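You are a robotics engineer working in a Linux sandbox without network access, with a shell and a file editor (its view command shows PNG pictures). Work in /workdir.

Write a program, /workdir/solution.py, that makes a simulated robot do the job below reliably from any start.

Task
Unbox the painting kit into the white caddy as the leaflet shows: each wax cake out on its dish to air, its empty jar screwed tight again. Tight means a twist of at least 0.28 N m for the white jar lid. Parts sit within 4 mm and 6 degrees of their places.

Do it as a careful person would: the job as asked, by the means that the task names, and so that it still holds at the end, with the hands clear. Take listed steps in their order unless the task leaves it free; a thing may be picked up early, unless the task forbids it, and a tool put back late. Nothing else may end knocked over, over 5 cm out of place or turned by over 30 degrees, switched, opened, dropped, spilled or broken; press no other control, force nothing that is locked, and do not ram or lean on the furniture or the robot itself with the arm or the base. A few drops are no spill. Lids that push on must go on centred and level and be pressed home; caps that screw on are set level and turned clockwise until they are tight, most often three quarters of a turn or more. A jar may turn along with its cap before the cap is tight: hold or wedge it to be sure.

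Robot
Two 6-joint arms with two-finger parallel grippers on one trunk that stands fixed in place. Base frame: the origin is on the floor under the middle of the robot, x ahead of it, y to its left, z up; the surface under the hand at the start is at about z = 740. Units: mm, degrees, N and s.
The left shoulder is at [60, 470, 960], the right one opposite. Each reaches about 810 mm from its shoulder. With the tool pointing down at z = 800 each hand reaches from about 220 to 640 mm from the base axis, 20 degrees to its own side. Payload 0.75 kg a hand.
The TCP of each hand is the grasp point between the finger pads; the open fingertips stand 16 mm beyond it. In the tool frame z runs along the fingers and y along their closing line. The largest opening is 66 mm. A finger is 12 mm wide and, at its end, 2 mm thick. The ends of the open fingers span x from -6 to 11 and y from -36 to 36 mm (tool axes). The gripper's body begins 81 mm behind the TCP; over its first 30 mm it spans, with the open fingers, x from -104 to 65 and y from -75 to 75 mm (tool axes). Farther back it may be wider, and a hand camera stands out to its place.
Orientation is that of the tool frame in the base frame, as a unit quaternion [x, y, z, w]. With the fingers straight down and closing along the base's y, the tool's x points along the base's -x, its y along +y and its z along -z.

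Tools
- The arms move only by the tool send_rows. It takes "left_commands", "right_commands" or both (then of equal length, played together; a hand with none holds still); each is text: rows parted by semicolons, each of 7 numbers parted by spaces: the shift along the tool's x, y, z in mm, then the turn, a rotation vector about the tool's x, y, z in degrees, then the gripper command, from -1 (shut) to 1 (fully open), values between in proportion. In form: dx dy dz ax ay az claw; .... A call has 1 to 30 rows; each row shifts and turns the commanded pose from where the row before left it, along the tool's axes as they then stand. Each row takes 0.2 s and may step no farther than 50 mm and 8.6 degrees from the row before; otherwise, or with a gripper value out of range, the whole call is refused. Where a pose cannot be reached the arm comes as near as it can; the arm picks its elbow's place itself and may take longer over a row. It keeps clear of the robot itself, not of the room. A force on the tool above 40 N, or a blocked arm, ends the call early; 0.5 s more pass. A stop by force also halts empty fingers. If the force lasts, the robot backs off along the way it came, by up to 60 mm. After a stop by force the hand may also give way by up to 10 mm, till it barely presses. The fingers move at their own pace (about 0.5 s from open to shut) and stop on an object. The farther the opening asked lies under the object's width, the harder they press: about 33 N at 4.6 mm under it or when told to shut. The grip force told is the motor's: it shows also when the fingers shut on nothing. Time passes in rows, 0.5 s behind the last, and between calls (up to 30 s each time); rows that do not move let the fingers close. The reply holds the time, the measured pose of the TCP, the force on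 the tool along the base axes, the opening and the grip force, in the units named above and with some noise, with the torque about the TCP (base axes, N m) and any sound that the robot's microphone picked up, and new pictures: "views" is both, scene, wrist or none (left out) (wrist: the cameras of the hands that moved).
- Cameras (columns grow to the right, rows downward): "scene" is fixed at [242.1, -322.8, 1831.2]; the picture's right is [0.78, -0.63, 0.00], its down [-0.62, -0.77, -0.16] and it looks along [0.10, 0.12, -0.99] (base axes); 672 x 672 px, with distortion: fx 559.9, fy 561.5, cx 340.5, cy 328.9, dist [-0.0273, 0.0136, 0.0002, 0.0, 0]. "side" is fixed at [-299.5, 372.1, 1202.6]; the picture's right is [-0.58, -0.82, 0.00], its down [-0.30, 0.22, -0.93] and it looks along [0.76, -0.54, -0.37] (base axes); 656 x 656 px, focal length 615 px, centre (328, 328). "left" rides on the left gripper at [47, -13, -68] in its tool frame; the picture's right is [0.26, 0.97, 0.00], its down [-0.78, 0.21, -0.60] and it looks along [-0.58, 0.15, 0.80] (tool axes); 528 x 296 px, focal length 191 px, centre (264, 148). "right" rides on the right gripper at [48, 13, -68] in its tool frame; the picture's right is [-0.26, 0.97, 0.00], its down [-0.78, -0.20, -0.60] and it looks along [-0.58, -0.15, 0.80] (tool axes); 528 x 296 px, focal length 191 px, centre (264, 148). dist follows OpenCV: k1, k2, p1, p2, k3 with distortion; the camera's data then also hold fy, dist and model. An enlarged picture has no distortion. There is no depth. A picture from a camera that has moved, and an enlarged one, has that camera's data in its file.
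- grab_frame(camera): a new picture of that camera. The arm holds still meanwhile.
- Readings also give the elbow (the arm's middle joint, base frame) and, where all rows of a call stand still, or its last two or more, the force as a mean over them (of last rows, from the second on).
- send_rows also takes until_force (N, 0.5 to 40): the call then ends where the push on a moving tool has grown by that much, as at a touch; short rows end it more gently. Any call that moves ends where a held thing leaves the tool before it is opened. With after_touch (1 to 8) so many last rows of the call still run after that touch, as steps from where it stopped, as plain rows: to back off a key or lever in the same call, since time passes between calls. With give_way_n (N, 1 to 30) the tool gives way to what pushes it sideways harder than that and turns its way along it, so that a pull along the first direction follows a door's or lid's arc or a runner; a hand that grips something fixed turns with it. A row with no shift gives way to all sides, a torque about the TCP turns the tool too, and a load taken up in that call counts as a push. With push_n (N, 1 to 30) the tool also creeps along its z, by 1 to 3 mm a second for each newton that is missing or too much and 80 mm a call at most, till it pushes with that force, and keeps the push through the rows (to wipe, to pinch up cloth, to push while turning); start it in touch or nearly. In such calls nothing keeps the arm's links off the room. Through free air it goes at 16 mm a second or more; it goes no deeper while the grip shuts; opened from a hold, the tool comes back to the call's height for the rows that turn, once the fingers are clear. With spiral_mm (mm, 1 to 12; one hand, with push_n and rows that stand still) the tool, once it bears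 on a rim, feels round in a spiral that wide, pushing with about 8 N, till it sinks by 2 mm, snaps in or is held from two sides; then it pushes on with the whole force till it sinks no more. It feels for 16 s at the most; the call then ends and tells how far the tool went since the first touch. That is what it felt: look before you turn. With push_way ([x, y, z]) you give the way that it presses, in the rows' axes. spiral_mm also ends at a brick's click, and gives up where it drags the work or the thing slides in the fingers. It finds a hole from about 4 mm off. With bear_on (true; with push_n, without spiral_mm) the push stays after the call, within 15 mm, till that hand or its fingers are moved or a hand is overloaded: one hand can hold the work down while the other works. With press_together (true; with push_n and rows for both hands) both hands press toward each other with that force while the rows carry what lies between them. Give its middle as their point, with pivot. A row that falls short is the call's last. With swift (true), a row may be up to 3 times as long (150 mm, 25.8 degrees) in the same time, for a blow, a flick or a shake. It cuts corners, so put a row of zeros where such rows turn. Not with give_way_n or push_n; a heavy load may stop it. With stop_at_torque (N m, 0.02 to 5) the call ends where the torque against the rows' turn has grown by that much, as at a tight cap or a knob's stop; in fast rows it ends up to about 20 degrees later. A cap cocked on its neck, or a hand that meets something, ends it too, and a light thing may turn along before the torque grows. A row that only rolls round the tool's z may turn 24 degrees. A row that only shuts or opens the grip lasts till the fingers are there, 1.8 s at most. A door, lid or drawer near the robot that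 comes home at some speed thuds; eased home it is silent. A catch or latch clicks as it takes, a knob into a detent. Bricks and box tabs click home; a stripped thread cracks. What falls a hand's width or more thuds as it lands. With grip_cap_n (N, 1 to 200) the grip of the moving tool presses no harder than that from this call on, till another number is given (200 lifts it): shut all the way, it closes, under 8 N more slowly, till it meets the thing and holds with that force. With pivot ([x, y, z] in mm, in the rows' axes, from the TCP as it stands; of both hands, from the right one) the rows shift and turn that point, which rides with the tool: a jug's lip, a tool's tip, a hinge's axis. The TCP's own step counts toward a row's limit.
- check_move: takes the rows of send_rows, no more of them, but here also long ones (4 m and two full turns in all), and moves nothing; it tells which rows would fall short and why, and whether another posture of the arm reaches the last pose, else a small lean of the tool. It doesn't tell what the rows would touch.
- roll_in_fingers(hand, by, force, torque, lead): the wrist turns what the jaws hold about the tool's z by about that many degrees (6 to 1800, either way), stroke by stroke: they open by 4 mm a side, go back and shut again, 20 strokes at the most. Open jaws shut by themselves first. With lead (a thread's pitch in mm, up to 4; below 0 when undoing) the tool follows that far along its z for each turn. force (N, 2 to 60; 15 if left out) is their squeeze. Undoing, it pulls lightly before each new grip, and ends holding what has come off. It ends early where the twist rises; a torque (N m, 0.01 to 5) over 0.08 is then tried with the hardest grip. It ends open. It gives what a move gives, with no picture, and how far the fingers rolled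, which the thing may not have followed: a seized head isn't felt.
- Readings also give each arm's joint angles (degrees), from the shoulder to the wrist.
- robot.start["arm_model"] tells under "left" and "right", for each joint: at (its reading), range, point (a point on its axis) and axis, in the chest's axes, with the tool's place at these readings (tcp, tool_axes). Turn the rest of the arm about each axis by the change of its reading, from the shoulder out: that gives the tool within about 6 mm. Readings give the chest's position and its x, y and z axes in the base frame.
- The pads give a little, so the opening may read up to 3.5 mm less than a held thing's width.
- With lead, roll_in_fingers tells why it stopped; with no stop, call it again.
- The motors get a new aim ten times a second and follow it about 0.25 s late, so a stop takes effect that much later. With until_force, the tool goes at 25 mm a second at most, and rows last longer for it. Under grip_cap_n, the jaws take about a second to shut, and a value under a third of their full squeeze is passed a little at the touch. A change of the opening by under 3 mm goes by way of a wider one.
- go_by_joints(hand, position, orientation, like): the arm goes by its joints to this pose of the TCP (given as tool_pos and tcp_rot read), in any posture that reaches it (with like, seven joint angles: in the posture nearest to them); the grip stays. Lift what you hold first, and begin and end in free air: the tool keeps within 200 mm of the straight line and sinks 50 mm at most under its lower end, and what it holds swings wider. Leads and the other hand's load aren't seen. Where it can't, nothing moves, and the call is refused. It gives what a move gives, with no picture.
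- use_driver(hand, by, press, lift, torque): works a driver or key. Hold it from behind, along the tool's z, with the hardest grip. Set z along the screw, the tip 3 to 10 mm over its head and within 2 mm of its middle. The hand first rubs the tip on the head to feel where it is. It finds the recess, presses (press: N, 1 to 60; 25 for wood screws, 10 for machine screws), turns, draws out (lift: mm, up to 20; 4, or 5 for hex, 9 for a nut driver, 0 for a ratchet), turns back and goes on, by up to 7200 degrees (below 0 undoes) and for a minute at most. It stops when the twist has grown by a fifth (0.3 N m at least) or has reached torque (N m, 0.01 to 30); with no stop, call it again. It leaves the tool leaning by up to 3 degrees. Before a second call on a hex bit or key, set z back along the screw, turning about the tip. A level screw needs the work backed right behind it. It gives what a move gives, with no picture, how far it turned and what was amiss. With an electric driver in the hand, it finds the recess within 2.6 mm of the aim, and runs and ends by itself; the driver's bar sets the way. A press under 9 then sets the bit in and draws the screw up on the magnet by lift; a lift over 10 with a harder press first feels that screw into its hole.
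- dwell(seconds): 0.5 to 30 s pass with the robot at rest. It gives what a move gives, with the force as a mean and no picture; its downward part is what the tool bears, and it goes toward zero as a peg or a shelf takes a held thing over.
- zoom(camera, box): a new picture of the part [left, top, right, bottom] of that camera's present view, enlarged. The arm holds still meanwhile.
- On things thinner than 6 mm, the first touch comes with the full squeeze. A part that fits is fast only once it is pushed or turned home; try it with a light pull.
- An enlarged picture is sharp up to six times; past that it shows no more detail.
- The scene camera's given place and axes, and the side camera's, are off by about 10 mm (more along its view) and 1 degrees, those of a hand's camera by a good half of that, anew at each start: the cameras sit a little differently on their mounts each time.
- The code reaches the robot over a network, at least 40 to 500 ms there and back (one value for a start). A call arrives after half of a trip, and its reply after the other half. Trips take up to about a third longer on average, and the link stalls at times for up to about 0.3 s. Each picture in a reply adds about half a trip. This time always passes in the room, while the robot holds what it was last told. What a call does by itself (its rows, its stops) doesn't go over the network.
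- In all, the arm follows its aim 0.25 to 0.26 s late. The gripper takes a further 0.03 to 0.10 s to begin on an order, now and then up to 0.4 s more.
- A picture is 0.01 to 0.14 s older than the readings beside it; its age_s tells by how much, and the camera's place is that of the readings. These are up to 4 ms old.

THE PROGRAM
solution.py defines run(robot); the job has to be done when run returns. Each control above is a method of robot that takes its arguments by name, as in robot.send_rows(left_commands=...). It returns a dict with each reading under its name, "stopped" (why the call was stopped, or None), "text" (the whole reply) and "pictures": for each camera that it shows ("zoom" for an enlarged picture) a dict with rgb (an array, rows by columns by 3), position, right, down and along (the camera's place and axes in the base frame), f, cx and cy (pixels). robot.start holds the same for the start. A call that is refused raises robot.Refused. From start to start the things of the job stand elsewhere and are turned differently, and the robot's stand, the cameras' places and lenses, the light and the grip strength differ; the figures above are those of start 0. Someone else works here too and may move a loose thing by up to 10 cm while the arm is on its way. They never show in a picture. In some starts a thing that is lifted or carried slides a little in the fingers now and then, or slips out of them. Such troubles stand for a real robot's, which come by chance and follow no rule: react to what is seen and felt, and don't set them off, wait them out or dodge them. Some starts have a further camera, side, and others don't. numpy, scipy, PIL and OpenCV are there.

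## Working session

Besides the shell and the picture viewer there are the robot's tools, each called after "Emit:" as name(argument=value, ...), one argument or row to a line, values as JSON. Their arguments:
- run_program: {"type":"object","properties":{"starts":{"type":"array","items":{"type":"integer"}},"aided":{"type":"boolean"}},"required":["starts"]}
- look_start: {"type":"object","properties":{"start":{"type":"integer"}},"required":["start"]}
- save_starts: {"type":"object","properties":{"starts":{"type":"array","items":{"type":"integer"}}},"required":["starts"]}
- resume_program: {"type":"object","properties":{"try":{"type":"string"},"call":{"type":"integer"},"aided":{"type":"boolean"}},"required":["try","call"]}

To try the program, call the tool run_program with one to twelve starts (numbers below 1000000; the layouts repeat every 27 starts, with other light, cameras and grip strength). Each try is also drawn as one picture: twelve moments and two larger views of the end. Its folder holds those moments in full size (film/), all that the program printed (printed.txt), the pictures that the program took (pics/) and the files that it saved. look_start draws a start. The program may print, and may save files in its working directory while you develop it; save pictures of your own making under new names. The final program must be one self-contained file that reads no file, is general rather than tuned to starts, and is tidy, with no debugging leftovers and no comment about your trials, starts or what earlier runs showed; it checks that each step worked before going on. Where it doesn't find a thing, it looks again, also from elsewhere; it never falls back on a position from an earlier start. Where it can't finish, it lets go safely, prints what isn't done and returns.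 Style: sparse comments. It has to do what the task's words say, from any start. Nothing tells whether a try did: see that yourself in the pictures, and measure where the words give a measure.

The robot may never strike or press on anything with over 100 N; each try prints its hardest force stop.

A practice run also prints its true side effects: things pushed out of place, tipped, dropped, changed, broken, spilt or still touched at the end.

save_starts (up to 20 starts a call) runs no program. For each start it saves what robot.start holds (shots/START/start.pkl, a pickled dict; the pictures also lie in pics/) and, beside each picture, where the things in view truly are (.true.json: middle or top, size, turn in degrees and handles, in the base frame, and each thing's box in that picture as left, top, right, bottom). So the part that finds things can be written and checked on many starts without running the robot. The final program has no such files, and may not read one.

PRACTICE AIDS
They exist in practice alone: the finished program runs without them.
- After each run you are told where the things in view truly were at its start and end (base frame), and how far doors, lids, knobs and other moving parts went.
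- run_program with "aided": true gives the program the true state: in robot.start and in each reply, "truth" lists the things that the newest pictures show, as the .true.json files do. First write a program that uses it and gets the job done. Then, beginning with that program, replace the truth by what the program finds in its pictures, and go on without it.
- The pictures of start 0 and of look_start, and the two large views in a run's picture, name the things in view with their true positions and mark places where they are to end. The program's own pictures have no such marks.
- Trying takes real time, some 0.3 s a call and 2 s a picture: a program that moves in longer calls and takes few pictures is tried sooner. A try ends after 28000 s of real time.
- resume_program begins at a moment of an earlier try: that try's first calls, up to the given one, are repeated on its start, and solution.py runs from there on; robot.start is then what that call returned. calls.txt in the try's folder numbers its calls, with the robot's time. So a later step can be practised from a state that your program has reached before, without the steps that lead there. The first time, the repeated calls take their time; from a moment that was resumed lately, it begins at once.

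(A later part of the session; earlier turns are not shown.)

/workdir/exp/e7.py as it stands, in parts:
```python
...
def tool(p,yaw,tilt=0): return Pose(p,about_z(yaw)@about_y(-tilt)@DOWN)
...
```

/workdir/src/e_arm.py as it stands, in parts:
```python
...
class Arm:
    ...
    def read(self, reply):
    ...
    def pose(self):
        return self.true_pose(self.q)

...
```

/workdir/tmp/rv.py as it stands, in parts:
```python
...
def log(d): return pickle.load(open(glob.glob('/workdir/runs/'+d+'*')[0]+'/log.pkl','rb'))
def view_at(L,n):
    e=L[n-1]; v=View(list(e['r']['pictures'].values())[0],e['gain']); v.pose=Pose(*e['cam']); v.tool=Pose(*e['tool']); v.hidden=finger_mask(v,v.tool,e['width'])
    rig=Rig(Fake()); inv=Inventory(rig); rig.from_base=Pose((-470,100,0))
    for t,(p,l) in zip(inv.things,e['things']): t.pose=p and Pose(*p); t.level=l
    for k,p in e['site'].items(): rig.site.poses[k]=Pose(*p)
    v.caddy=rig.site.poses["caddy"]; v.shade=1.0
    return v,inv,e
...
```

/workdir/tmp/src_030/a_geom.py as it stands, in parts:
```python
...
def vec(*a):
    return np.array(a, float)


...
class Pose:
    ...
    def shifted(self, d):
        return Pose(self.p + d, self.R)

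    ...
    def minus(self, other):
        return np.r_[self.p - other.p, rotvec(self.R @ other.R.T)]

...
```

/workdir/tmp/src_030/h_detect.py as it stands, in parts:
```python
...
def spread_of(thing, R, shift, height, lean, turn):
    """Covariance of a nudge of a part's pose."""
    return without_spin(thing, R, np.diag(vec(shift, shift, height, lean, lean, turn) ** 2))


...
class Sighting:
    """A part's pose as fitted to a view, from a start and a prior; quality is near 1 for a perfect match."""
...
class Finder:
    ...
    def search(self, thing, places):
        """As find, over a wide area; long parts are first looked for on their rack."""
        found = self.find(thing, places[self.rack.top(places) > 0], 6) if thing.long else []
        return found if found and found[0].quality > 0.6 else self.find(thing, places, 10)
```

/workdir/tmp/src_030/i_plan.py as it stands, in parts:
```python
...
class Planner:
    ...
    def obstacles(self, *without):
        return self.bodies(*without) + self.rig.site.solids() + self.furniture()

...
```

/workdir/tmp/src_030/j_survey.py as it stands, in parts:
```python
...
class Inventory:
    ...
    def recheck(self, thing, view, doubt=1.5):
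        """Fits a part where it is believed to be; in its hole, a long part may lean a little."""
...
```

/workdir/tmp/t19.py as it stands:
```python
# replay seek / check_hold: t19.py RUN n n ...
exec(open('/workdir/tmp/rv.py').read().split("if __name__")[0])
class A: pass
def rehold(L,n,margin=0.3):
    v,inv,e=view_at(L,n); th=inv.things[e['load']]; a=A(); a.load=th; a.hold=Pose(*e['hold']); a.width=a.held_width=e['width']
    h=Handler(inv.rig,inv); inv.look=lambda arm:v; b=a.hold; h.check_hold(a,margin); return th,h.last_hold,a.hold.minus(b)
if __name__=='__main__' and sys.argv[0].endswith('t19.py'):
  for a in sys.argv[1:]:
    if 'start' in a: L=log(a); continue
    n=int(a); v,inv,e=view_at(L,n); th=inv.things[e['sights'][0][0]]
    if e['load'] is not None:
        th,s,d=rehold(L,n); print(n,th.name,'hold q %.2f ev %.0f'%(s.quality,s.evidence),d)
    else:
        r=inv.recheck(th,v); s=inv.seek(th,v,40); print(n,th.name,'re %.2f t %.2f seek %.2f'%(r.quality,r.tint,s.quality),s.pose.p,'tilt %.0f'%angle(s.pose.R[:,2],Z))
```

```bash
cd /workdir; grep "TRANSFER\|  hold" runs/033_start85/out.txt | cut -c1-170 | head -24; cat tmp/rv.py; python3 tmp/rv.py 033_start85 220 224 226 240
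```

```text
TRANSFER 31 t 66.3 real 176 lilac tray left 33 30 [-75.28 319.71 768.31] -> [-137.  -30.  757.]  1+1 q [ 51.  41.  90. -29.  70. -71.] [ 61.  60.  53.  22.  43. 141.]
  hold q 0.96 shown 0.80 d [-1.55  0.    2.9   0.03 -0.03 -0.06] w 47.0 [-136.22  -29.57  777.62] tilt 0.2 err [-0.22 -0.57  0.62] true tilt 0 yaw 91.0
  hold q 0.96 shown 0.80 d [-0.02 -0.01  0.04  0.01 -0.01  0.01] w 47.0 [-136.56  -28.47  761.95] tilt 0.1 err [ 0.44 -0.47  0.95] true tilt 0 yaw 90.0
TRANSFER 59 t 118.0 real 262 pink wax cake left 24 24 [-103.48  328.7   758.  ] -> [-61.  36. 766.] final 0+1 q [36. 42. 86.  5. 76. 11.] [  59.   55.   58.  -10.   45. -
  hold q 0.83 shown 0.45 d [-0.05 -0.03 -0.06 -0.   -0.   -0.  ] w 28.0 [-62.56  37.44 792.3 ] tilt 0.3 err [0.44 0.44 0.3 ] true tilt 1 yaw 75.0
  hold q 0.77 shown 0.35 d [ 0.   -0.06  0.05  0.   -0.   -0.  ] w 28.0 [-60.45  36.77 775.5 ] tilt 0.4 err [ 0.55 -0.23 -0.5 ] true tilt 1 yaw 75.0
TRANSFER 82 t 156.1 real 314 blue wax cake right 34 34 [-105.03  234.07  757.96] -> [-61. -36. 766.] final 0+0 q [ 59.  57.  61.  24.  33. 140.] [ 55.  52.  69. -28.  82.
  hold q 0.80 shown 0.40 d [-0.35  0.01 -0.24  0.   -0.01  0.  ] w 27.9 [-61.63 -35.13 793.85] tilt 0.2 err [ 0.37 -0.13 -0.15] true tilt 0 yaw 120.0
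  hold q 0.71 shown 0.28 d [-0.12  0.01 -0.09 -0.   -0.   -0.  ] w 27.9 [-60.24 -33.85 778.15] tilt 0.6 err [-0.24  0.15 -0.85] true tilt 1 yaw 119.0
TRANSFER 119 t 215.6 real 409 jar right 13 12 [-157.66   58.08  764.4 ] -> [ -61.  -105.   772.5] final 0+0 q [  64.   38.   91.  -17.   47. -123.] [34. 39. 86.  4. 68. 2
  hold q 0.89 shown 0.70 d [-0.29 -0.11  0.32 -0.05  0.07 -0.  ] w 41.9 [-136.61   43.68 1106.87] tilt 61.1 err [0.39 0.99 0.15] true tilt 62 yaw -157.0
  hold q 0.81 shown 0.76 d [ 0.34 -0.01  0.27 -0.01  0.02 -0.  ] w 41.9 [ -60.44 -105.53  803.45] tilt 0.4 err [ 0.57 -0.53 -1.05] true tilt 1 yaw 120.0
  hold q 0.81 shown 0.76 d [ 0.02  0.03 -0.    0.01  0.01 -0.  ] w 41.9 [ -60.73 -104.4   787.89] tilt 0.1 err [ 0.27 -0.4  -0.61] true tilt 1 yaw 120.0
TRANSFER 159 t 289.2 real 528 jar left 7 24 [-84.53 414.96 760.37] -> [-61.  105.  772.5] final 0+0 q [ 30.  23. 118. -10.  39. -56.] [  57.   44.   78.  -17.   38. -138.
  hold q 0.71 shown 0.70 d [-0.09 -0.02  0.04 -0.01 -0.   -0.  ] w 42.1 [-135.12  185.27 1106.08] tilt 61.7 err [ 0.89 -1.05 -0.63] true tilt 61 yaw -157.0
  hold q 0.68 shown 0.70 d [-0.16 -0.03  0.14 -0.01  0.02 -0.  ] w 42.1 [-60.75 105.05 803.63] tilt 0.2 err [ 0.25  0.05 -0.87] true tilt 1 yaw 140.0
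  hold q 0.83 shown 0.70 d [-0.28 -0.02  0.13  0.01  0.03  0.  ] w 42.1 [-62.18 106.97 785.97] tilt 0.4 err [-0.19 -0.03 -0.53] true tilt 1 yaw 141.0
TRANSFER 214 t 374.3 real 690 lilac tray left -24 -25 [ 60.04 281.91 761.49] -> [ -1.  62. 768.] final 3+5 q [ 24.  44.  82.  32.  49. -82.] [ 47.  60.  48.  22.  55. -49
  hold q 0.43 shown 0.51 d [ 0.42 -0.13  0.78  0.28 -0.15 -0.31] w 2.0 [ -2.08  60.94 795.23] tilt 0.5 err [-0.08  1.94  0.23] true tilt 0 yaw -90.0
  hold q 0.51 shown 0.51 d [ 0.14 -0.01  0.16  0.08 -0.05 -0.08] w 2.0 [ -2.14  62.98 777.54] tilt 0.4 err [-0.14  1.98 -0.46] true tilt 0 yaw -90.0
TRANSFER 240 t 411.0 real 742 lilac tray right 0 0 [-137.11  -30.37  757.05] -> [ -1. -62. 768.] final 0+0 q [ 54.  33. 101.  -3.  48. -39.] [ 39.  42.  80.  -3.  60. -54
  hold q 0.72 shown 0.45 d [ 0.05  0.08  0.33 -0.12 -0.05  0.15] w 2.0 [ -2.23 -60.94 796.77] tilt 0.3 err [-0.23  0.06 -0.23] true tilt 0 yaw 90.0
  hold q 0.72 shown 0.45 d [ 0.01  0.03  0.09 -0.04 -0.    0.01] w 2.0 [ -0.98 -61.87 780.67] tilt 0.2 err [ 0.02  0.13 -0.33] true tilt 0 yaw 90.0
TRANSFER 272 t 449.9 real 804 pink tube right 52 52 [  56.03 -274.91  779.99] -> [ 65. 105. 803.] final 0+1 q [-6. 54. 69. 42. 89. 47.] [37. 51. 69. 62. 31. 93.]
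# replay helpers: log(d), view_at(L,n) -> (view, inv)
exec(open('/workdir/tmp/lib.py').read())
class Fake:
    def __init__(s): s.start=pickle.load(open('/workdir/shots/0/start.pkl','rb'))
def log(d): return pickle.load(open(glob.glob('/workdir/runs/'+d+'*')[0]+'/log.pkl','rb'))
def view_at(L,n):
    e=L[n-1]; v=View(list(e['r']['pictures'].values())[0],e['gain']); v.pose=Pose(*e['cam']); v.tool=Pose(*e['tool']); v.hidden=finger_mask(v,v.tool,e['width'])
    rig=Rig(Fake()); inv=Inventory(rig); rig.from_base=Pose((-470,100,0))
    for t,(p,l) in zip(inv.things,e['things']): t.pose=p and Pose(*p); t.level=l
    for k,p in e['site'].items(): rig.site.poses[k]=Pose(*p)
    v.caddy=rig.site.poses["caddy"]; v.shade=1.0
    return v,inv,e
def overlay(L,n,k=2,site=False):
    v,inv,e=view_at(L,n); im=draw(v,np.zeros((0,3)),k=k)
    for i,p in e.get('sights',[]):
        p=Pose(*p); th=inv.things[i]; draw(v,th.outline(p.inv()(v.pose.p)).moved(p),k=k,im=im)
    if site: ed=inv.rig.site.edges(v); draw(v,ed,k=k,im=im,ok=np.zeros(len(ed),bool))
    cv2.putText(im,str(n),(5,20),0,0.7,(255,255,0),2)
    return im
if __name__=='__main__' and len(sys.argv)>2 and sys.argv[0].endswith('rv.py'):
    ims=[]
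    for a in sys.argv[1:]:
        if 'start' in a: L=log(a)
        else: ims.append(overlay(L,int(a.rstrip('s')),1.5 if len(sys.argv)<7 else 1,a.endswith('s')))
    mont(ims,2 if len(ims)<5 else 3,'/workdir/tmp/m.png')
```

View /workdir/tmp/m.png

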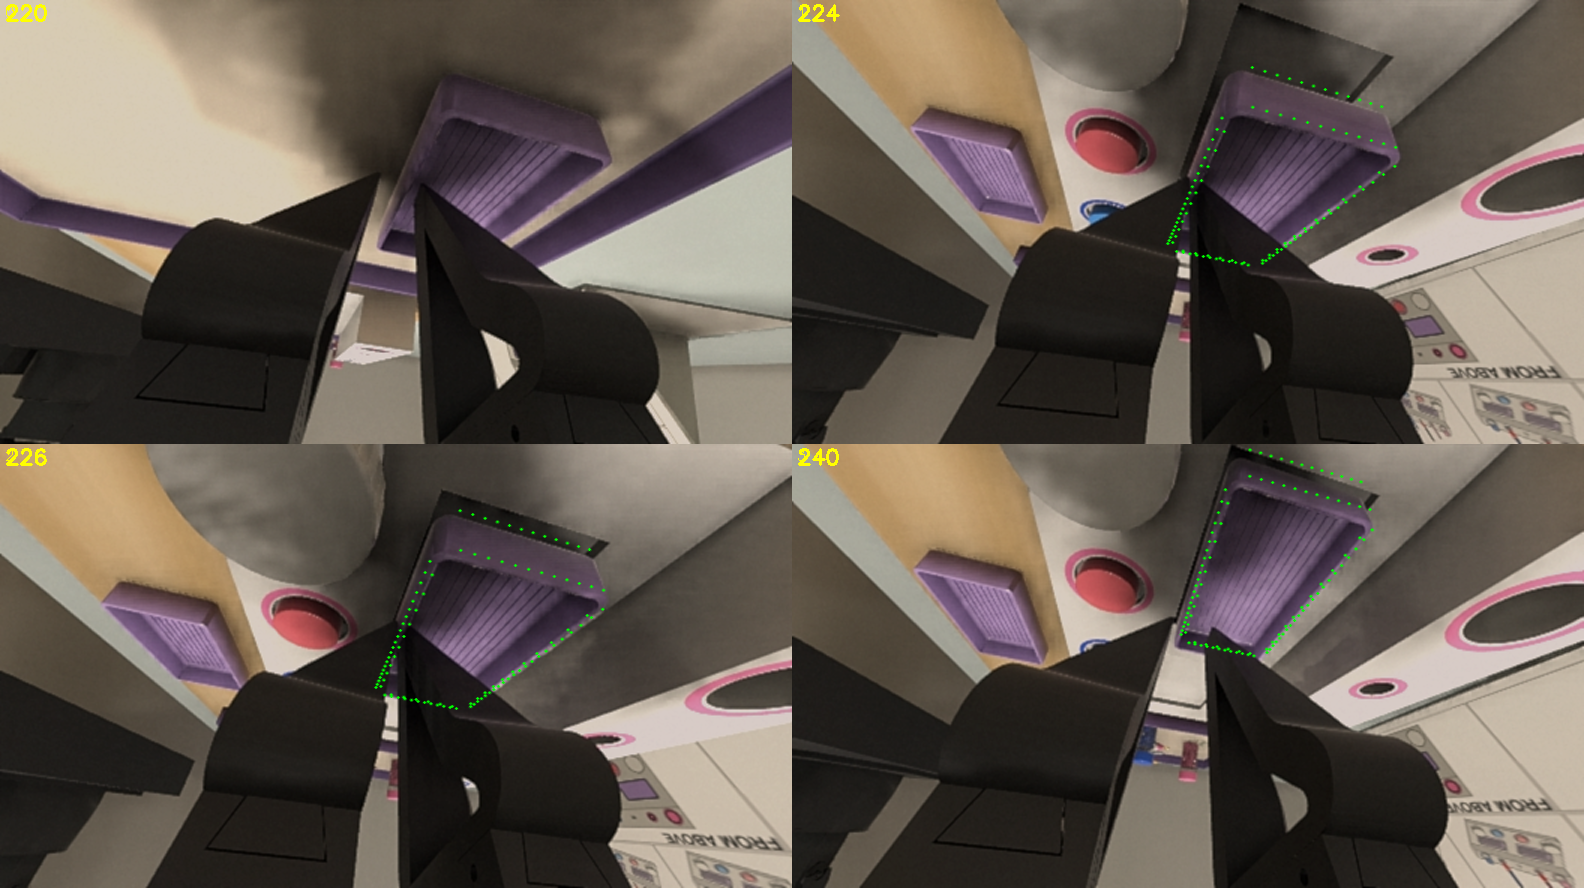

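```bash
cd /workdir; cat tmp/t25.py | head -60; cat > tmp/t47.py <<'E'
import sys; sys.argv=['x']
exec(open('/workdir/tmp/rv.py').read())
L=log('033_start85')
v,inv,e=view_at(L,220)
t=[t for t in inv.things if isinstance(t,Tray) and t.pose.p[1]>200][0]
print(t.pose.p); s=inv.recheck(t,v); print(s.pose.p,s.quality,s.shown,s.pose.minus(t.pose))
print([ (x['name'],x['centre']) for x in e['r']['truth'] if 'tray' in x['name']])
print(v.tool.inv()(s.pose.p))
for n in (224,226):
    v,inv,e=view_at(L,n); h=Pose(*e['hold']); print(n,h.p,[v.tool.inv()(np.array(x['centre'])-[470,-105,0]) for x in e['r']['truth'] if 'tray' in x['name']])
    t=inv.things[e['load']]; pose=v.tool*h
    for dy in (-3,-2,-1,0,1,2):
        s=Sighting(t,v,inv.planner.obstacles(t),pose.shifted(vec(0,dy,0)),spread_of(t,pose.R,.5,.5,.35,.35),2.5); print('  ',dy,s.pose.p,round(s.share,2),round(s.evidence,1))
E
python3 tmp/t47.py
```

```text
# slide benchmark: believed hold is perturbed, check_hold must find the true one
exec(open('/workdir/tmp/t19.py').read().split("if __name__=='__main__' and sys")[0])
import collections,os,re
if not os.path.exists('tmp/holds.pkl'):
    cases=[]
    for d in sorted(glob.glob('runs/02[345]*')):
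        L=log(d.split('/')[1]); k=0; cnt=collections.Counter()
        for l in open(d+'/out.txt'):
            if l.startswith('TRANSFER'): k=0
            m=re.search(r'look (\d+)',l)
            if m: n=int(m.group(1))
            m=re.search(r'hold q (\S+).*? d \[(.*?)\].*?tilt (\S+) err \[(.*?)\] true tilt (\S+)',l)
            if m:
                k+=1; e=[float(x) for x in m.group(4).split()]; dd=[float(x) for x in m.group(2).split()]; E=L[n-1]
                if k==1 and max(map(abs,e))<1.6 and abs(float(m.group(3))-float(m.group(5)))<2 and max(map(abs,dd))<1.5 and float(m.group(3))<10 and cnt[E['load']]<2:
                    cnt[E['load']]+=1; cases.append((d[5:],n,E))
    pickle.dump(cases,open('tmp/holds.pkl','wb'))
S=collections.defaultdict(list); bad=[]
for d,n,e in pickle.load(open('tmp/holds.pkl','rb')):
    v,inv,_=view_at([e],1); th=inv.things[e['load']]
    if len(sys.argv)>1 and not any(a in th.name for a in sys.argv[1:]): continue
    ref=Pose(*e['sights'][0][1]); pad=Pose(v.tool(PAD_POINT)); up=way_in(v.tool)
    for kind,start in [('none',v.tool*Pose(*e['hold']))]+[('drop',ref.shifted(up*h)) for h in (3,6)]+[('pivot',pad*Pose(R=rot(v.tool.R[:,1]*a))*pad.inv()*ref) for a in (7,-7)]:
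        a=A(); a.load=th; a.hold=v.tool.inv()*start; a.width=a.held_width=e['width']
        h=Handler(inv.rig,inv); inv.look=lambda arm:v; h.check_hold(a); got=v.tool*a.hold
        err=got(-Z*th.half)-ref(-Z*th.half); S[th.noun,kind].append((norm(err[:2]),abs(err[2]),angle(got.R[:,2],ref.R[:,2])))
        if kind=='none' and norm(err[:2])>1.5: bad.append((d,n,th.name,err.round(1)))
for noun in sorted({k[0] for k in S}):
    print('%-10s'%noun,' | '.join('%s n%d xy>1.5:%d >3:%d z>2.5:%d a>4:%d'%(kind,len(a),(a[:,0]>1.5).sum(),(a[:,0]>3).sum(),(a[:,1]>2.5).sum(),(a[:,2]>4).sum()) for kind in ('none','drop','pivot') for a in [np.array(S[noun,kind])]))
print(bad)
[ 59.58 282.64 761.57]
[ 58.83 282.8  761.74] 0.6894586894586893 0.6759259259259259 [-0.75  0.17  0.17 -0.06 -0.16 -0.47]
[('lilac sorting tray', [333.0, -135.0, 757.0]), ('lilac sorting tray', [530.0, 177.0, 761.0])]
[ 4.56 23.   15.24]
224 [ 5.32 22.8  14.41] [array([ -60.3 , -112.48,   88.04]), array([ 4.08, 22.75, 16.22])]
   -3 [ -2.57  57.63 795.63] 0.42 14.8
   -2 [ -2.49  58.92 795.5 ] 0.42 15.2
   -1 [ -2.51  59.89 795.5 ] 0.48 19.0
   0 [ -2.53  60.84 795.52] 0.43 16.2
   1 [ -2.55  61.76 795.54] 0.41 14.9
   2 [ -2.38  63.13 795.38] 0.54 24.0
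226 [ 5.75 22.67 15.19] [array([ -70.55, -111.92,   72.77]), array([ 3.9 , 22.81, 15.75])]
   -3 [ -2.12  59.96 777.55] 0.47 18.6
   -2 [ -2.12  61.06 777.5 ] 0.53 22.5
   -1 [ -2.19  61.93 777.56] 0.58 26.1
   0 [ -2.2   62.87 777.59] 0.5 20.6
   1 [ -2.13  64.   777.52] 0.5 21.0
   2 [ -1.95  65.79 777.31] 0.58 27.1
```

```bash
cd /workdir; cat > tmp/t48.py <<'E'
import re,glob,collections,numpy as np
S=collections.defaultdict(list)
for d in sorted(glob.glob('runs/02[5-9]*')+glob.glob('runs/03[3-9]*')+glob.glob('runs/04*')):
    try: T=open(d+'/out.txt').read().split('\n')
    except: continue
    for i,l in enumerate(T):
        if l.startswith('TRANSFER'): kind=[k for k in ('cake','jar','tray','tube','pen','tweezers') if k in l][0]; final='final' in l
        if l.startswith('  ease') and final:
            p=re.findall(r'\((\S+) (\S+) (\S+) F(\S+)\)',l); depth=float(re.search(r'\((\S+),',l).group(1))
            S[kind].append((l.split()[1],float(p[-1][2]),float(p[-1][3]),depth,d[5:]))
for k,v in S.items():
    print(k,len(v),'False',sum(x[0]=='False' for x in v),'| True & left>=.9:',[(x[1],int(x[2]),x[3]) for x in v if x[0]=='True' and x[1]>=0.9],'| False:',[(x[1],int(x[2])) for x in v if x[0]=='False'])
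E
python3 tmp/t48.py
```

```text
Traceback (most recent call last):
  File "/workdir/tmp/t48.py", line 9, in <module>
    p=re.findall(r'\((\S+) (\S+) (\S+) F(\S+)\)',l); depth=float(re.search(r'\((\S+),',l).group(1))
                                                           ~~~~~^^^^^^^^^^^^^^^^^^^^^^^^^^^^^^^^^^^
ValueError: could not convert string to float: 'np.float64(1.2834704032572972)'
```

```bash
cd /workdir && wc -l src/*.py && ls runs | tail -20
```

```text
   173 src/a_geom.py
   196 src/b_edges.py
   169 src/c_model.py
   106 src/d_kin.py
   347 src/e_arm.py
    95 src/f_overhead.py
   229 src/g_things.py
   165 src/h_detect.py
   277 src/i_plan.py
   187 src/j_survey.py
   348 src/k_handling.py
   298 src/l_jars.py
   109 src/m_job.py
    12 src/z_main.py
  2711 total
031_start54
031_start55
031_start56
031_start57
031_start59
031_start60
031_start61
032_start54
032_start55
032_start56
032_start57
032_start61
033_start79
033_start81
033_start83
033_start85
033_start87
033_start88
033_start90
033_start93
```

```bash
cd /workdir && cat src/k_handling.py
```

```text
# ---------------------------------------------------------------- picking up and setting down

class Replan(Trouble):
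    """Things are not quite as the plan took them to be."""


def parked(arm):
    return inverse(arm.side, Pose((50, 200 * arm.side, 980), about_z(-90 * arm.side) @ DOWN))


def joint_line(arm, goal):
    return [arm.q + (goal - arm.q) * share for share in eased(np.abs(goal - arm.q).max() / 5)]


class Handler:
    def __init__(self, rig, stock):
        self.rig, self.stock, self.planner, self.active = rig, stock, stock.planner, None

    def travel(self, arm, q):
        if q is None:
            raise Trouble("the %s arm cannot reach that far" % arm.name)
        if arm.adrift:
            arm.anchor()
        path = self.planner.route(arm, q)
        straight = [k for k, p in enumerate(path[:-1]) if abs(p[4]) < 9]
        first, last = (straight[0], straight[-1] + 1) if straight else (len(path), len(path))
        legs = (arm.follow, path[:first]), (lambda rest: arm.cross(rest[0]), path[last:]), (arm.follow, path[last + 1:])
        if not all(go(leg) for go, leg in legs if leg):
            raise Trouble("the %s arm was stopped on its way" % arm.name)

    def park(self):
        if self.active:
            self.travel(self.active, parked(self.active))
            self.active = None

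    def use(self, arm):
        if self.active is not arm:
            self.park()
            self.active = arm
        for attempt in range(3):
            if arm.known:
                return
            self.calibrate(arm, attempt)
        if not arm.known:
            raise Trouble("the %s hand's camera does not show the caddy" % arm.name)

    def make_known(self, arm):
        if not arm.known:
            self.use(arm)

    def within_reach(self, arm, tool):
        """Joint angles for a tool pose, drawn toward the shoulder as far as need be."""
        inward = unit((self.rig.from_base(shoulder(arm.side)) - tool.p) * (1, 1, 0))
        return next(q for q in (arm.joints_for(tool.shifted(15 * k * inward)) for k in range(30)) if q is not None and q[2] > 45)

    def calibrate(self, arm, attempt):
        s = arm.side
        self.travel(arm, self.within_reach(arm, Pose((-70 + 20 * attempt, (60 + 25 * attempt) * s, 960), about_z(-30 * s) @ DOWN)))
        views = []
        for opening in (40, OPEN):
            arm.grip(opening)
            views.append((arm.picture((144, 70, 384, 204)), arm.width))
        if not arm.learn_mount(views):
            return
        view = self.stock.look(arm)
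        if view.fixed:
            arm.gain = arm.gain * self.rig.site.colour_gain([view])
            self.travel(arm, self.within_reach(arm, Pose((-110, 120 * s, 890), about_z(-80 * s) @ about_y(10) @ DOWN)))
            self.stock.look(arm)

    def peer(self, arm, point, tilt=26, turn=0):
        """A close view of a point, from the side of the arm's shoulder."""
        self.use(arm)
        arm.opening = OPEN
        R = about_z(heading(self.rig.from_base(shoulder(arm.side)) - point) + turn) @ about_y(tilt) @ DOWN
        self.travel(arm, self.within_reach(arm, Pose(vec(*point[:2], max(point[2] + 12, 770)) - R @ (-11, 0, 160), R)))
        return self.stock.look(arm)

    def nearer_arm(self, point):
        return min(self.rig.arms.values(), key=lambda arm: norm(self.rig.from_base(shoulder(arm.side)) - point))

    def inspect(self, thing):
        """Takes a close look at a part and at what lies next to it."""
        view = self.peer(self.nearer_arm(thing.pose.p), thing.pose.p)
        self.examine(thing, view, 100)
        self.stock.review_neighbours(thing, view)

    def verify(self, thing, view=None):
        """Makes sure that a part is where it was left, if need be by views from other sides."""
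        arm = self.active or self.nearer_arm(thing.pose.p)
        others = (self.peer(arm, thing.pose.p, tilt + 24 * thing.long, turn) for tilt, turn in ((30, 0), (22, 25), (22, -25)))
        for view in itertools.chain([view] if view else [], others):
            sighting = self.stock.seek(thing, view, 40)
            if sighting.quality > 0.55 and (sighting.shown > 0.35 or norm(sighting.pose.p - thing.pose.p) < 4):
                self.stock.note(thing, sighting)
                thing.placed = self.stock.is_home(thing)
                return
        thing.pose, thing.placed = None, False
        raise Trouble("the %s is not where it should be" % thing.name)

    def sweep(self, thing):
        """Searches the table with the hands' cameras."""
        for y, x in itertools.product((340, 170, 0, -170, -340), (-110, 110)):
            point = vec(x, y, BOARD)
            finder = self.stock.finder(self.peer(self.nearer_arm(point), point), point)
            found = finder.find(thing, self.stock.places_near(point, 175), 6)
            if found and found[0].quality > 0.62:
                return self.stock.note(thing, found[0])

    def move(self, arm, target, step=12.0):
        if not arm.move(target, step):
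            raise Trouble("the %s hand was stopped" % arm.name)

    def holds(self, arm, width):
        return max(width - 4.5, 0.4 * width) < arm.width < width + 1.2

    def pick(self, move):
        arm, thing, grip, tool = move.arm, move.thing, move.grip, move.pick.tool
        self.use(arm)
        arm.opening = move.pick.opening
        planned = thing.pose
        self.travel(arm, arm.joints_for(tool.shifted(way_in(tool) * hover_height(thing, planned, tool)), move.pick.q))
        for stage in range(2):
            view = self.stock.look(arm)
            again = self.stock.recheck(thing, view) if stage else None
            if again and again.level and again.quality > 0.55:
                self.stock.note(thing, again)
            elif not again or again.shown > 0.3:
                self.examine(thing, view, 10 if stage else 100)
            if stage == 0 and self.stock.is_home(thing):
                thing.placed = True
                raise Replan("the %s is in its place already" % thing.name)
            self.confirm(thing, planned)
            tool = aligned(thing, thing.pose, grip.pose, tool)
            if stage == 0:
                over = tool.shifted(way_in(tool) * (hover_height(thing, planned, tool) - 21))
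                self.move(arm, over)
                arm.settle(over, (1.3, 3.0, 1.5), PAD_POINT, 3)
                self.move(arm, tool, 5)
            arm.settle(tool, (2.0, 2.0, 2.0) if stage == 0 else (1.1, 1.0, 1.5), PAD_POINT, 3)
        arm.grip(0, thing.squeeze)
        if not self.holds(arm, grip.width):
            arm.grip(move.pick.opening)
            self.stock.lose(thing)
            raise Trouble("the fingers missed the %s" % thing.name)
        arm.load, arm.hold = thing, centred(thing, arm.pose.inv() * thing.pose, grip)
        arm.held_width, arm.origin, thing.placed = arm.width, thing.pose if thing.level else None, False
        thing.surprises, thing.doubted = 0, False
        way = self.planner.lift_way(thing, self.planner.obstacles(thing))[0]
        self.move(arm, arm.pose.shifted(way * 30), 7)

    def nudge(self, cake):
        plan = self.planner.nudge(cake)
        if plan is None:
            raise Trouble("the fingers cannot get at the %s" % cake.name)
        (arm, tool, stroke), planned = plan, cake.pose
        self.use(arm)
        arm.opening = 0
        self.travel(arm, arm.joints_for(tool.shifted(30 * Z)))
        self.examine(cake, self.stock.look(arm), 100)
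        self.confirm(cake, planned)
        tool = tool.shifted((cake.pose.p - planned.p) * (1, 1, 0))
        for height, within in ((9, (0.8, 2.0, 1.5)), (0, (1.5, 1.2, 2.0))):
            self.move(arm, tool.shifted(height * Z), 5)
            arm.settle(tool.shifted(height * Z), within, (PAD_X, 0, TIP), 4)
        self.move(arm, tool.shifted(stroke), 2)
        self.move(arm, tool.shifted(0.8 * stroke + 30 * Z), 6)
        self.inspect(cake)

    def confirm(self, thing, planned):
        """Calls a pick off if the part is not as planned; every other large change is first checked from above."""
        change = departure(thing, planned)
        if change > 20:
            thing.doubted = not thing.doubted
            if thing.doubted:
                thing.pose = None
                raise Trouble("the %s has moved" % thing.name)
        if change > 3 + thing.surprises:
            thing.surprises += 1
            raise Replan("the %s is not where it was thought to be" % thing.name)

    def examine(self, thing, view, reach):
        sighting = self.stock.seek(thing, view, reach)
        if sighting.quality < 0.45:
            self.stock.lose(thing)
            raise Trouble("the %s is not to be seen" % thing.name)
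        self.stock.note(thing, sighting)

    def still_holds(self, arm):
        return arm.width > arm.held_width - np.clip(0.25 * arm.held_width, 1.0, 8.0)

    def check_hold(self, arm, margin=0.3):
        """Looks where the hand is, and how the part sits in it; a slide must fit better by the margin to be believed."""
        thing = arm.load
        view = self.stock.look(arm)
        if not self.still_holds(arm):
            raise Trouble("the %s slipped out of the fingers" % thing.name)
        tool, around = view.tool, self.planner.obstacles(thing)
        pose = tool * arm.hold
        axes, pad = np.kron(np.eye(2), tool.R), Pose(tool(PAD_POINT))

        def fit(start, shift, lean):
            lever = np.eye(6)
            lever[:3, 3:] = np.radians(np.cross(np.eye(3), start.p - pad.p)).T
            spread = lever @ axes * vec(shift, 0.2, shift, 0.6 * lean + 0.2, lean, 0.6 * lean + 0.2)
            return Sighting(thing, view, around, start, without_spin(thing, start.R, spread @ spread.T), 2.0 + shift)

        best = fit(pose, 0.5, 0.35)
        slides = ([pose.shifted(-h * way_in(tool)) for h in (2.5, 5, 7.5)], 0.7, 0.5, margin / 3), \
                 ([pad.nudged(np.r_[0, 0, 0, a * tool.R[:, 1]]) * pad.inv() * pose for a in (-10, -5, 0, 5, 10)], 0.7, 3, margin * 0.7), \
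                 ([pose.nudged(axes @ vec(x, 0, z, 0, a, 0)) for x, z, a in SLIDES], 3, 4, margin)
        for starts, shift, lean, need in slides:
            if best.share < 0.97 - need:
                other = max((fit(s, shift, lean) for s in starts), key=lambda s: s.evidence)
                if other.share > best.share + need and other.evidence > best.evidence * (1 + need) + 2:
                    best = other
        if best.share > 0.4:
            arm.hold = tool.inv() * best.pose
        self.last_hold = best
        return view

    def place(self, move):
        arm, thing, goal = move.arm, move.thing, move.goal
        sink = thing.sink if move.final else 0.0
        down = -goal.R[2] * thing.depth(goal.R)

        def tool_at(height):
            return aligned(thing, goal.shifted(Z * height), arm.hold.inv(), move.drop.tool)

        self.travel(arm, arm.joints_for(tool_at(sink + 24), move.drop.q))
        view = self.check_hold(arm)
        if move.final and not self.stock.caddy_stands(view):
            raise Trouble("the caddy is not where it was")

        def has_sunk():
            return (arm.pose * arm.hold)(down)[2] - goal(down)[2] < (0.4 * sink if move.final else 8)

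        for attempt in range(4):
            self.move(arm, tool_at(sink + 7), 7)
            self.check_hold(arm, 0.12 if attempt else 0.3)
            tips = min(tool_at(0)(finger_section(s, arm.width, 0))[:, 2].min() for s in (1, -1))
            last = max(0.3, goal(down)[2] + sink + 1.0 - tips)
            way_down = tool_at(last), arm.hold(down), sink - last, thing.play if move.final else 2.0
            done = arm.ease_in(*way_down) or has_sunk()
            if not done and sink > 4 and (attempt or not thing.long) and self.still_holds(arm):
                arm.feel_in(-Z)
                done = arm.ease_in(*way_down) or has_sunk()
            if done or not self.still_holds(arm):
                break
            self.move(arm, tool_at(sink + 14), 7)
        else:
            raise Trouble("the %s does not go into its place" % thing.name)
        self.release(arm, move.drop.opening, goal)
        if thing.long and move.final:
            arm.grip(OPEN)
        self.verify(thing, self.stock.look(arm))

    def release(self, arm, opening, pose):
        thing = arm.load
        arm.grip(opening)
        arm.load, thing.pose, thing.level = None, aligned(thing, pose, Pose(), arm.pose * arm.hold), True
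        self.move(arm, arm.pose.shifted(way_in(arm.pose) * hover_height(thing, pose, arm.pose)), 8)

    def report(self, trouble):
        print("Trying again:", trouble)

    @contextlib.contextmanager
    def regardless(self):
        try:
            yield
        except Trouble as trouble:
            self.report(trouble)

    def rise(self, arm, height):
        for step in (height, height / 3):
            try:
                return arm.move(arm.pose.shifted(way_in(arm.pose) * step), 8)
            except Trouble:
                continue

    def set_down(self, arm):
        """Puts what the hand holds back where it came from, or else on a free spot."""
        thing = arm.load
        obstacles, grip = self.planner.obstacles(thing), Grip(Z, 0, 0, arm.width + 1)
        grip.pose = arm.hold.inv()
        spots = [s for lean in thing.leans[:1] + thing.lying for s in self.planner.free_spots(thing, obstacles, lean, True)]
        if arm.origin and self.planner.room_round(thing, arm.origin, self.planner.bodies(thing)) > 5:
            spots.append(arm.origin)
        stops = [(self.planner.stop(arm, thing, spot, grip, obstacles, 60), spot) for spot in spots]
        stops = [(stop.cost + 10 * (spot is not arm.origin), k, stop, spot) for k, (stop, spot) in enumerate(stops) if stop]
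        if not stops:
            raise Trouble("there is no room to set the %s down" % thing.name)
        stop, spot = min(stops)[2:]
        self.place(Transfer(thing, arm, grip, stop, spot, stop, False))

    def back_off(self):
        """Leaves the working hand empty and clear of things."""
        arm = self.active
        for attempt in range(3):
            if arm is None or arm.load is None or not self.still_holds(arm):
                break
            with self.regardless():
                if arm.pose.p[2] < 850:
                    self.rise(arm, 30)
                return self.set_down(arm)
        if arm is not None:
            if arm.load is not None and self.still_holds(arm):
                self.lower_till_touch(arm)
            if arm.load is not None:
                arm.load.pose, arm.load = None, None
            if arm.opening < arm.width + 1:
                arm.grip(arm.width + 10)
            self.rise(arm, 35)

    def lower_till_touch(self, arm):
        """Brings what the hand holds down on the board in front of the caddy."""
        part = arm.pose * arm.hold
        spot = self.rig.site.poses["caddy"]((-137, np.clip(part.p[1], -120, 120), max(part.p[2], 860)))
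        with self.regardless():
            self.travel(arm, arm.joints_for(arm.pose.shifted(spot - part.p), arm.q))
        drop = (arm.pose * arm.hold)(arm.load.solids.skin(10))[:, 2].min() - BOARD
        with self.regardless():
            arm.move(arm.pose.shifted(-Z * drop), 5, free=False, until_force=6)

    def transfer(self, move):
        if isinstance(move.thing, Jar) and not move.thing.tight and move.grip.tilt < 60:
            return Screwing(self, move).run()
        self.pick(move)
        self.place(move)


PAD_POINT = (PAD_X, 0, TIP - 5)
SLIDES = [(x, z, a) for x, z in ((0, 0), (5, 0), (-5, 0), (0, 5), (0, -4)) for a in (0, 12, -12)]


def departure(thing, planned):
    """How far a part has shifted or turned from where the plan had it, in millimetres and degrees alike."""
    turn = angle(thing.pose.R[:, 0], planned.R[:, 0]) if thing.period else 0.0
    return max(norm(thing.pose.p - planned.p), 0.75 * angle(thing.pose.R[:, 2], planned.R[:, 2]), 0.75 * min(turn, 180 - turn))


def centred(thing, hold, grip):
    """A part's pose in the tool frame once the fingers have squared it up."""
    meant = aligned(thing, Pose(), grip.pose, hold.inv()).inv()
    turn = swing(hold.R @ meant.R[1], Y)
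    return Pose((hold.p[0], meant.p[1], hold.p[2]), turn @ hold.R)
```

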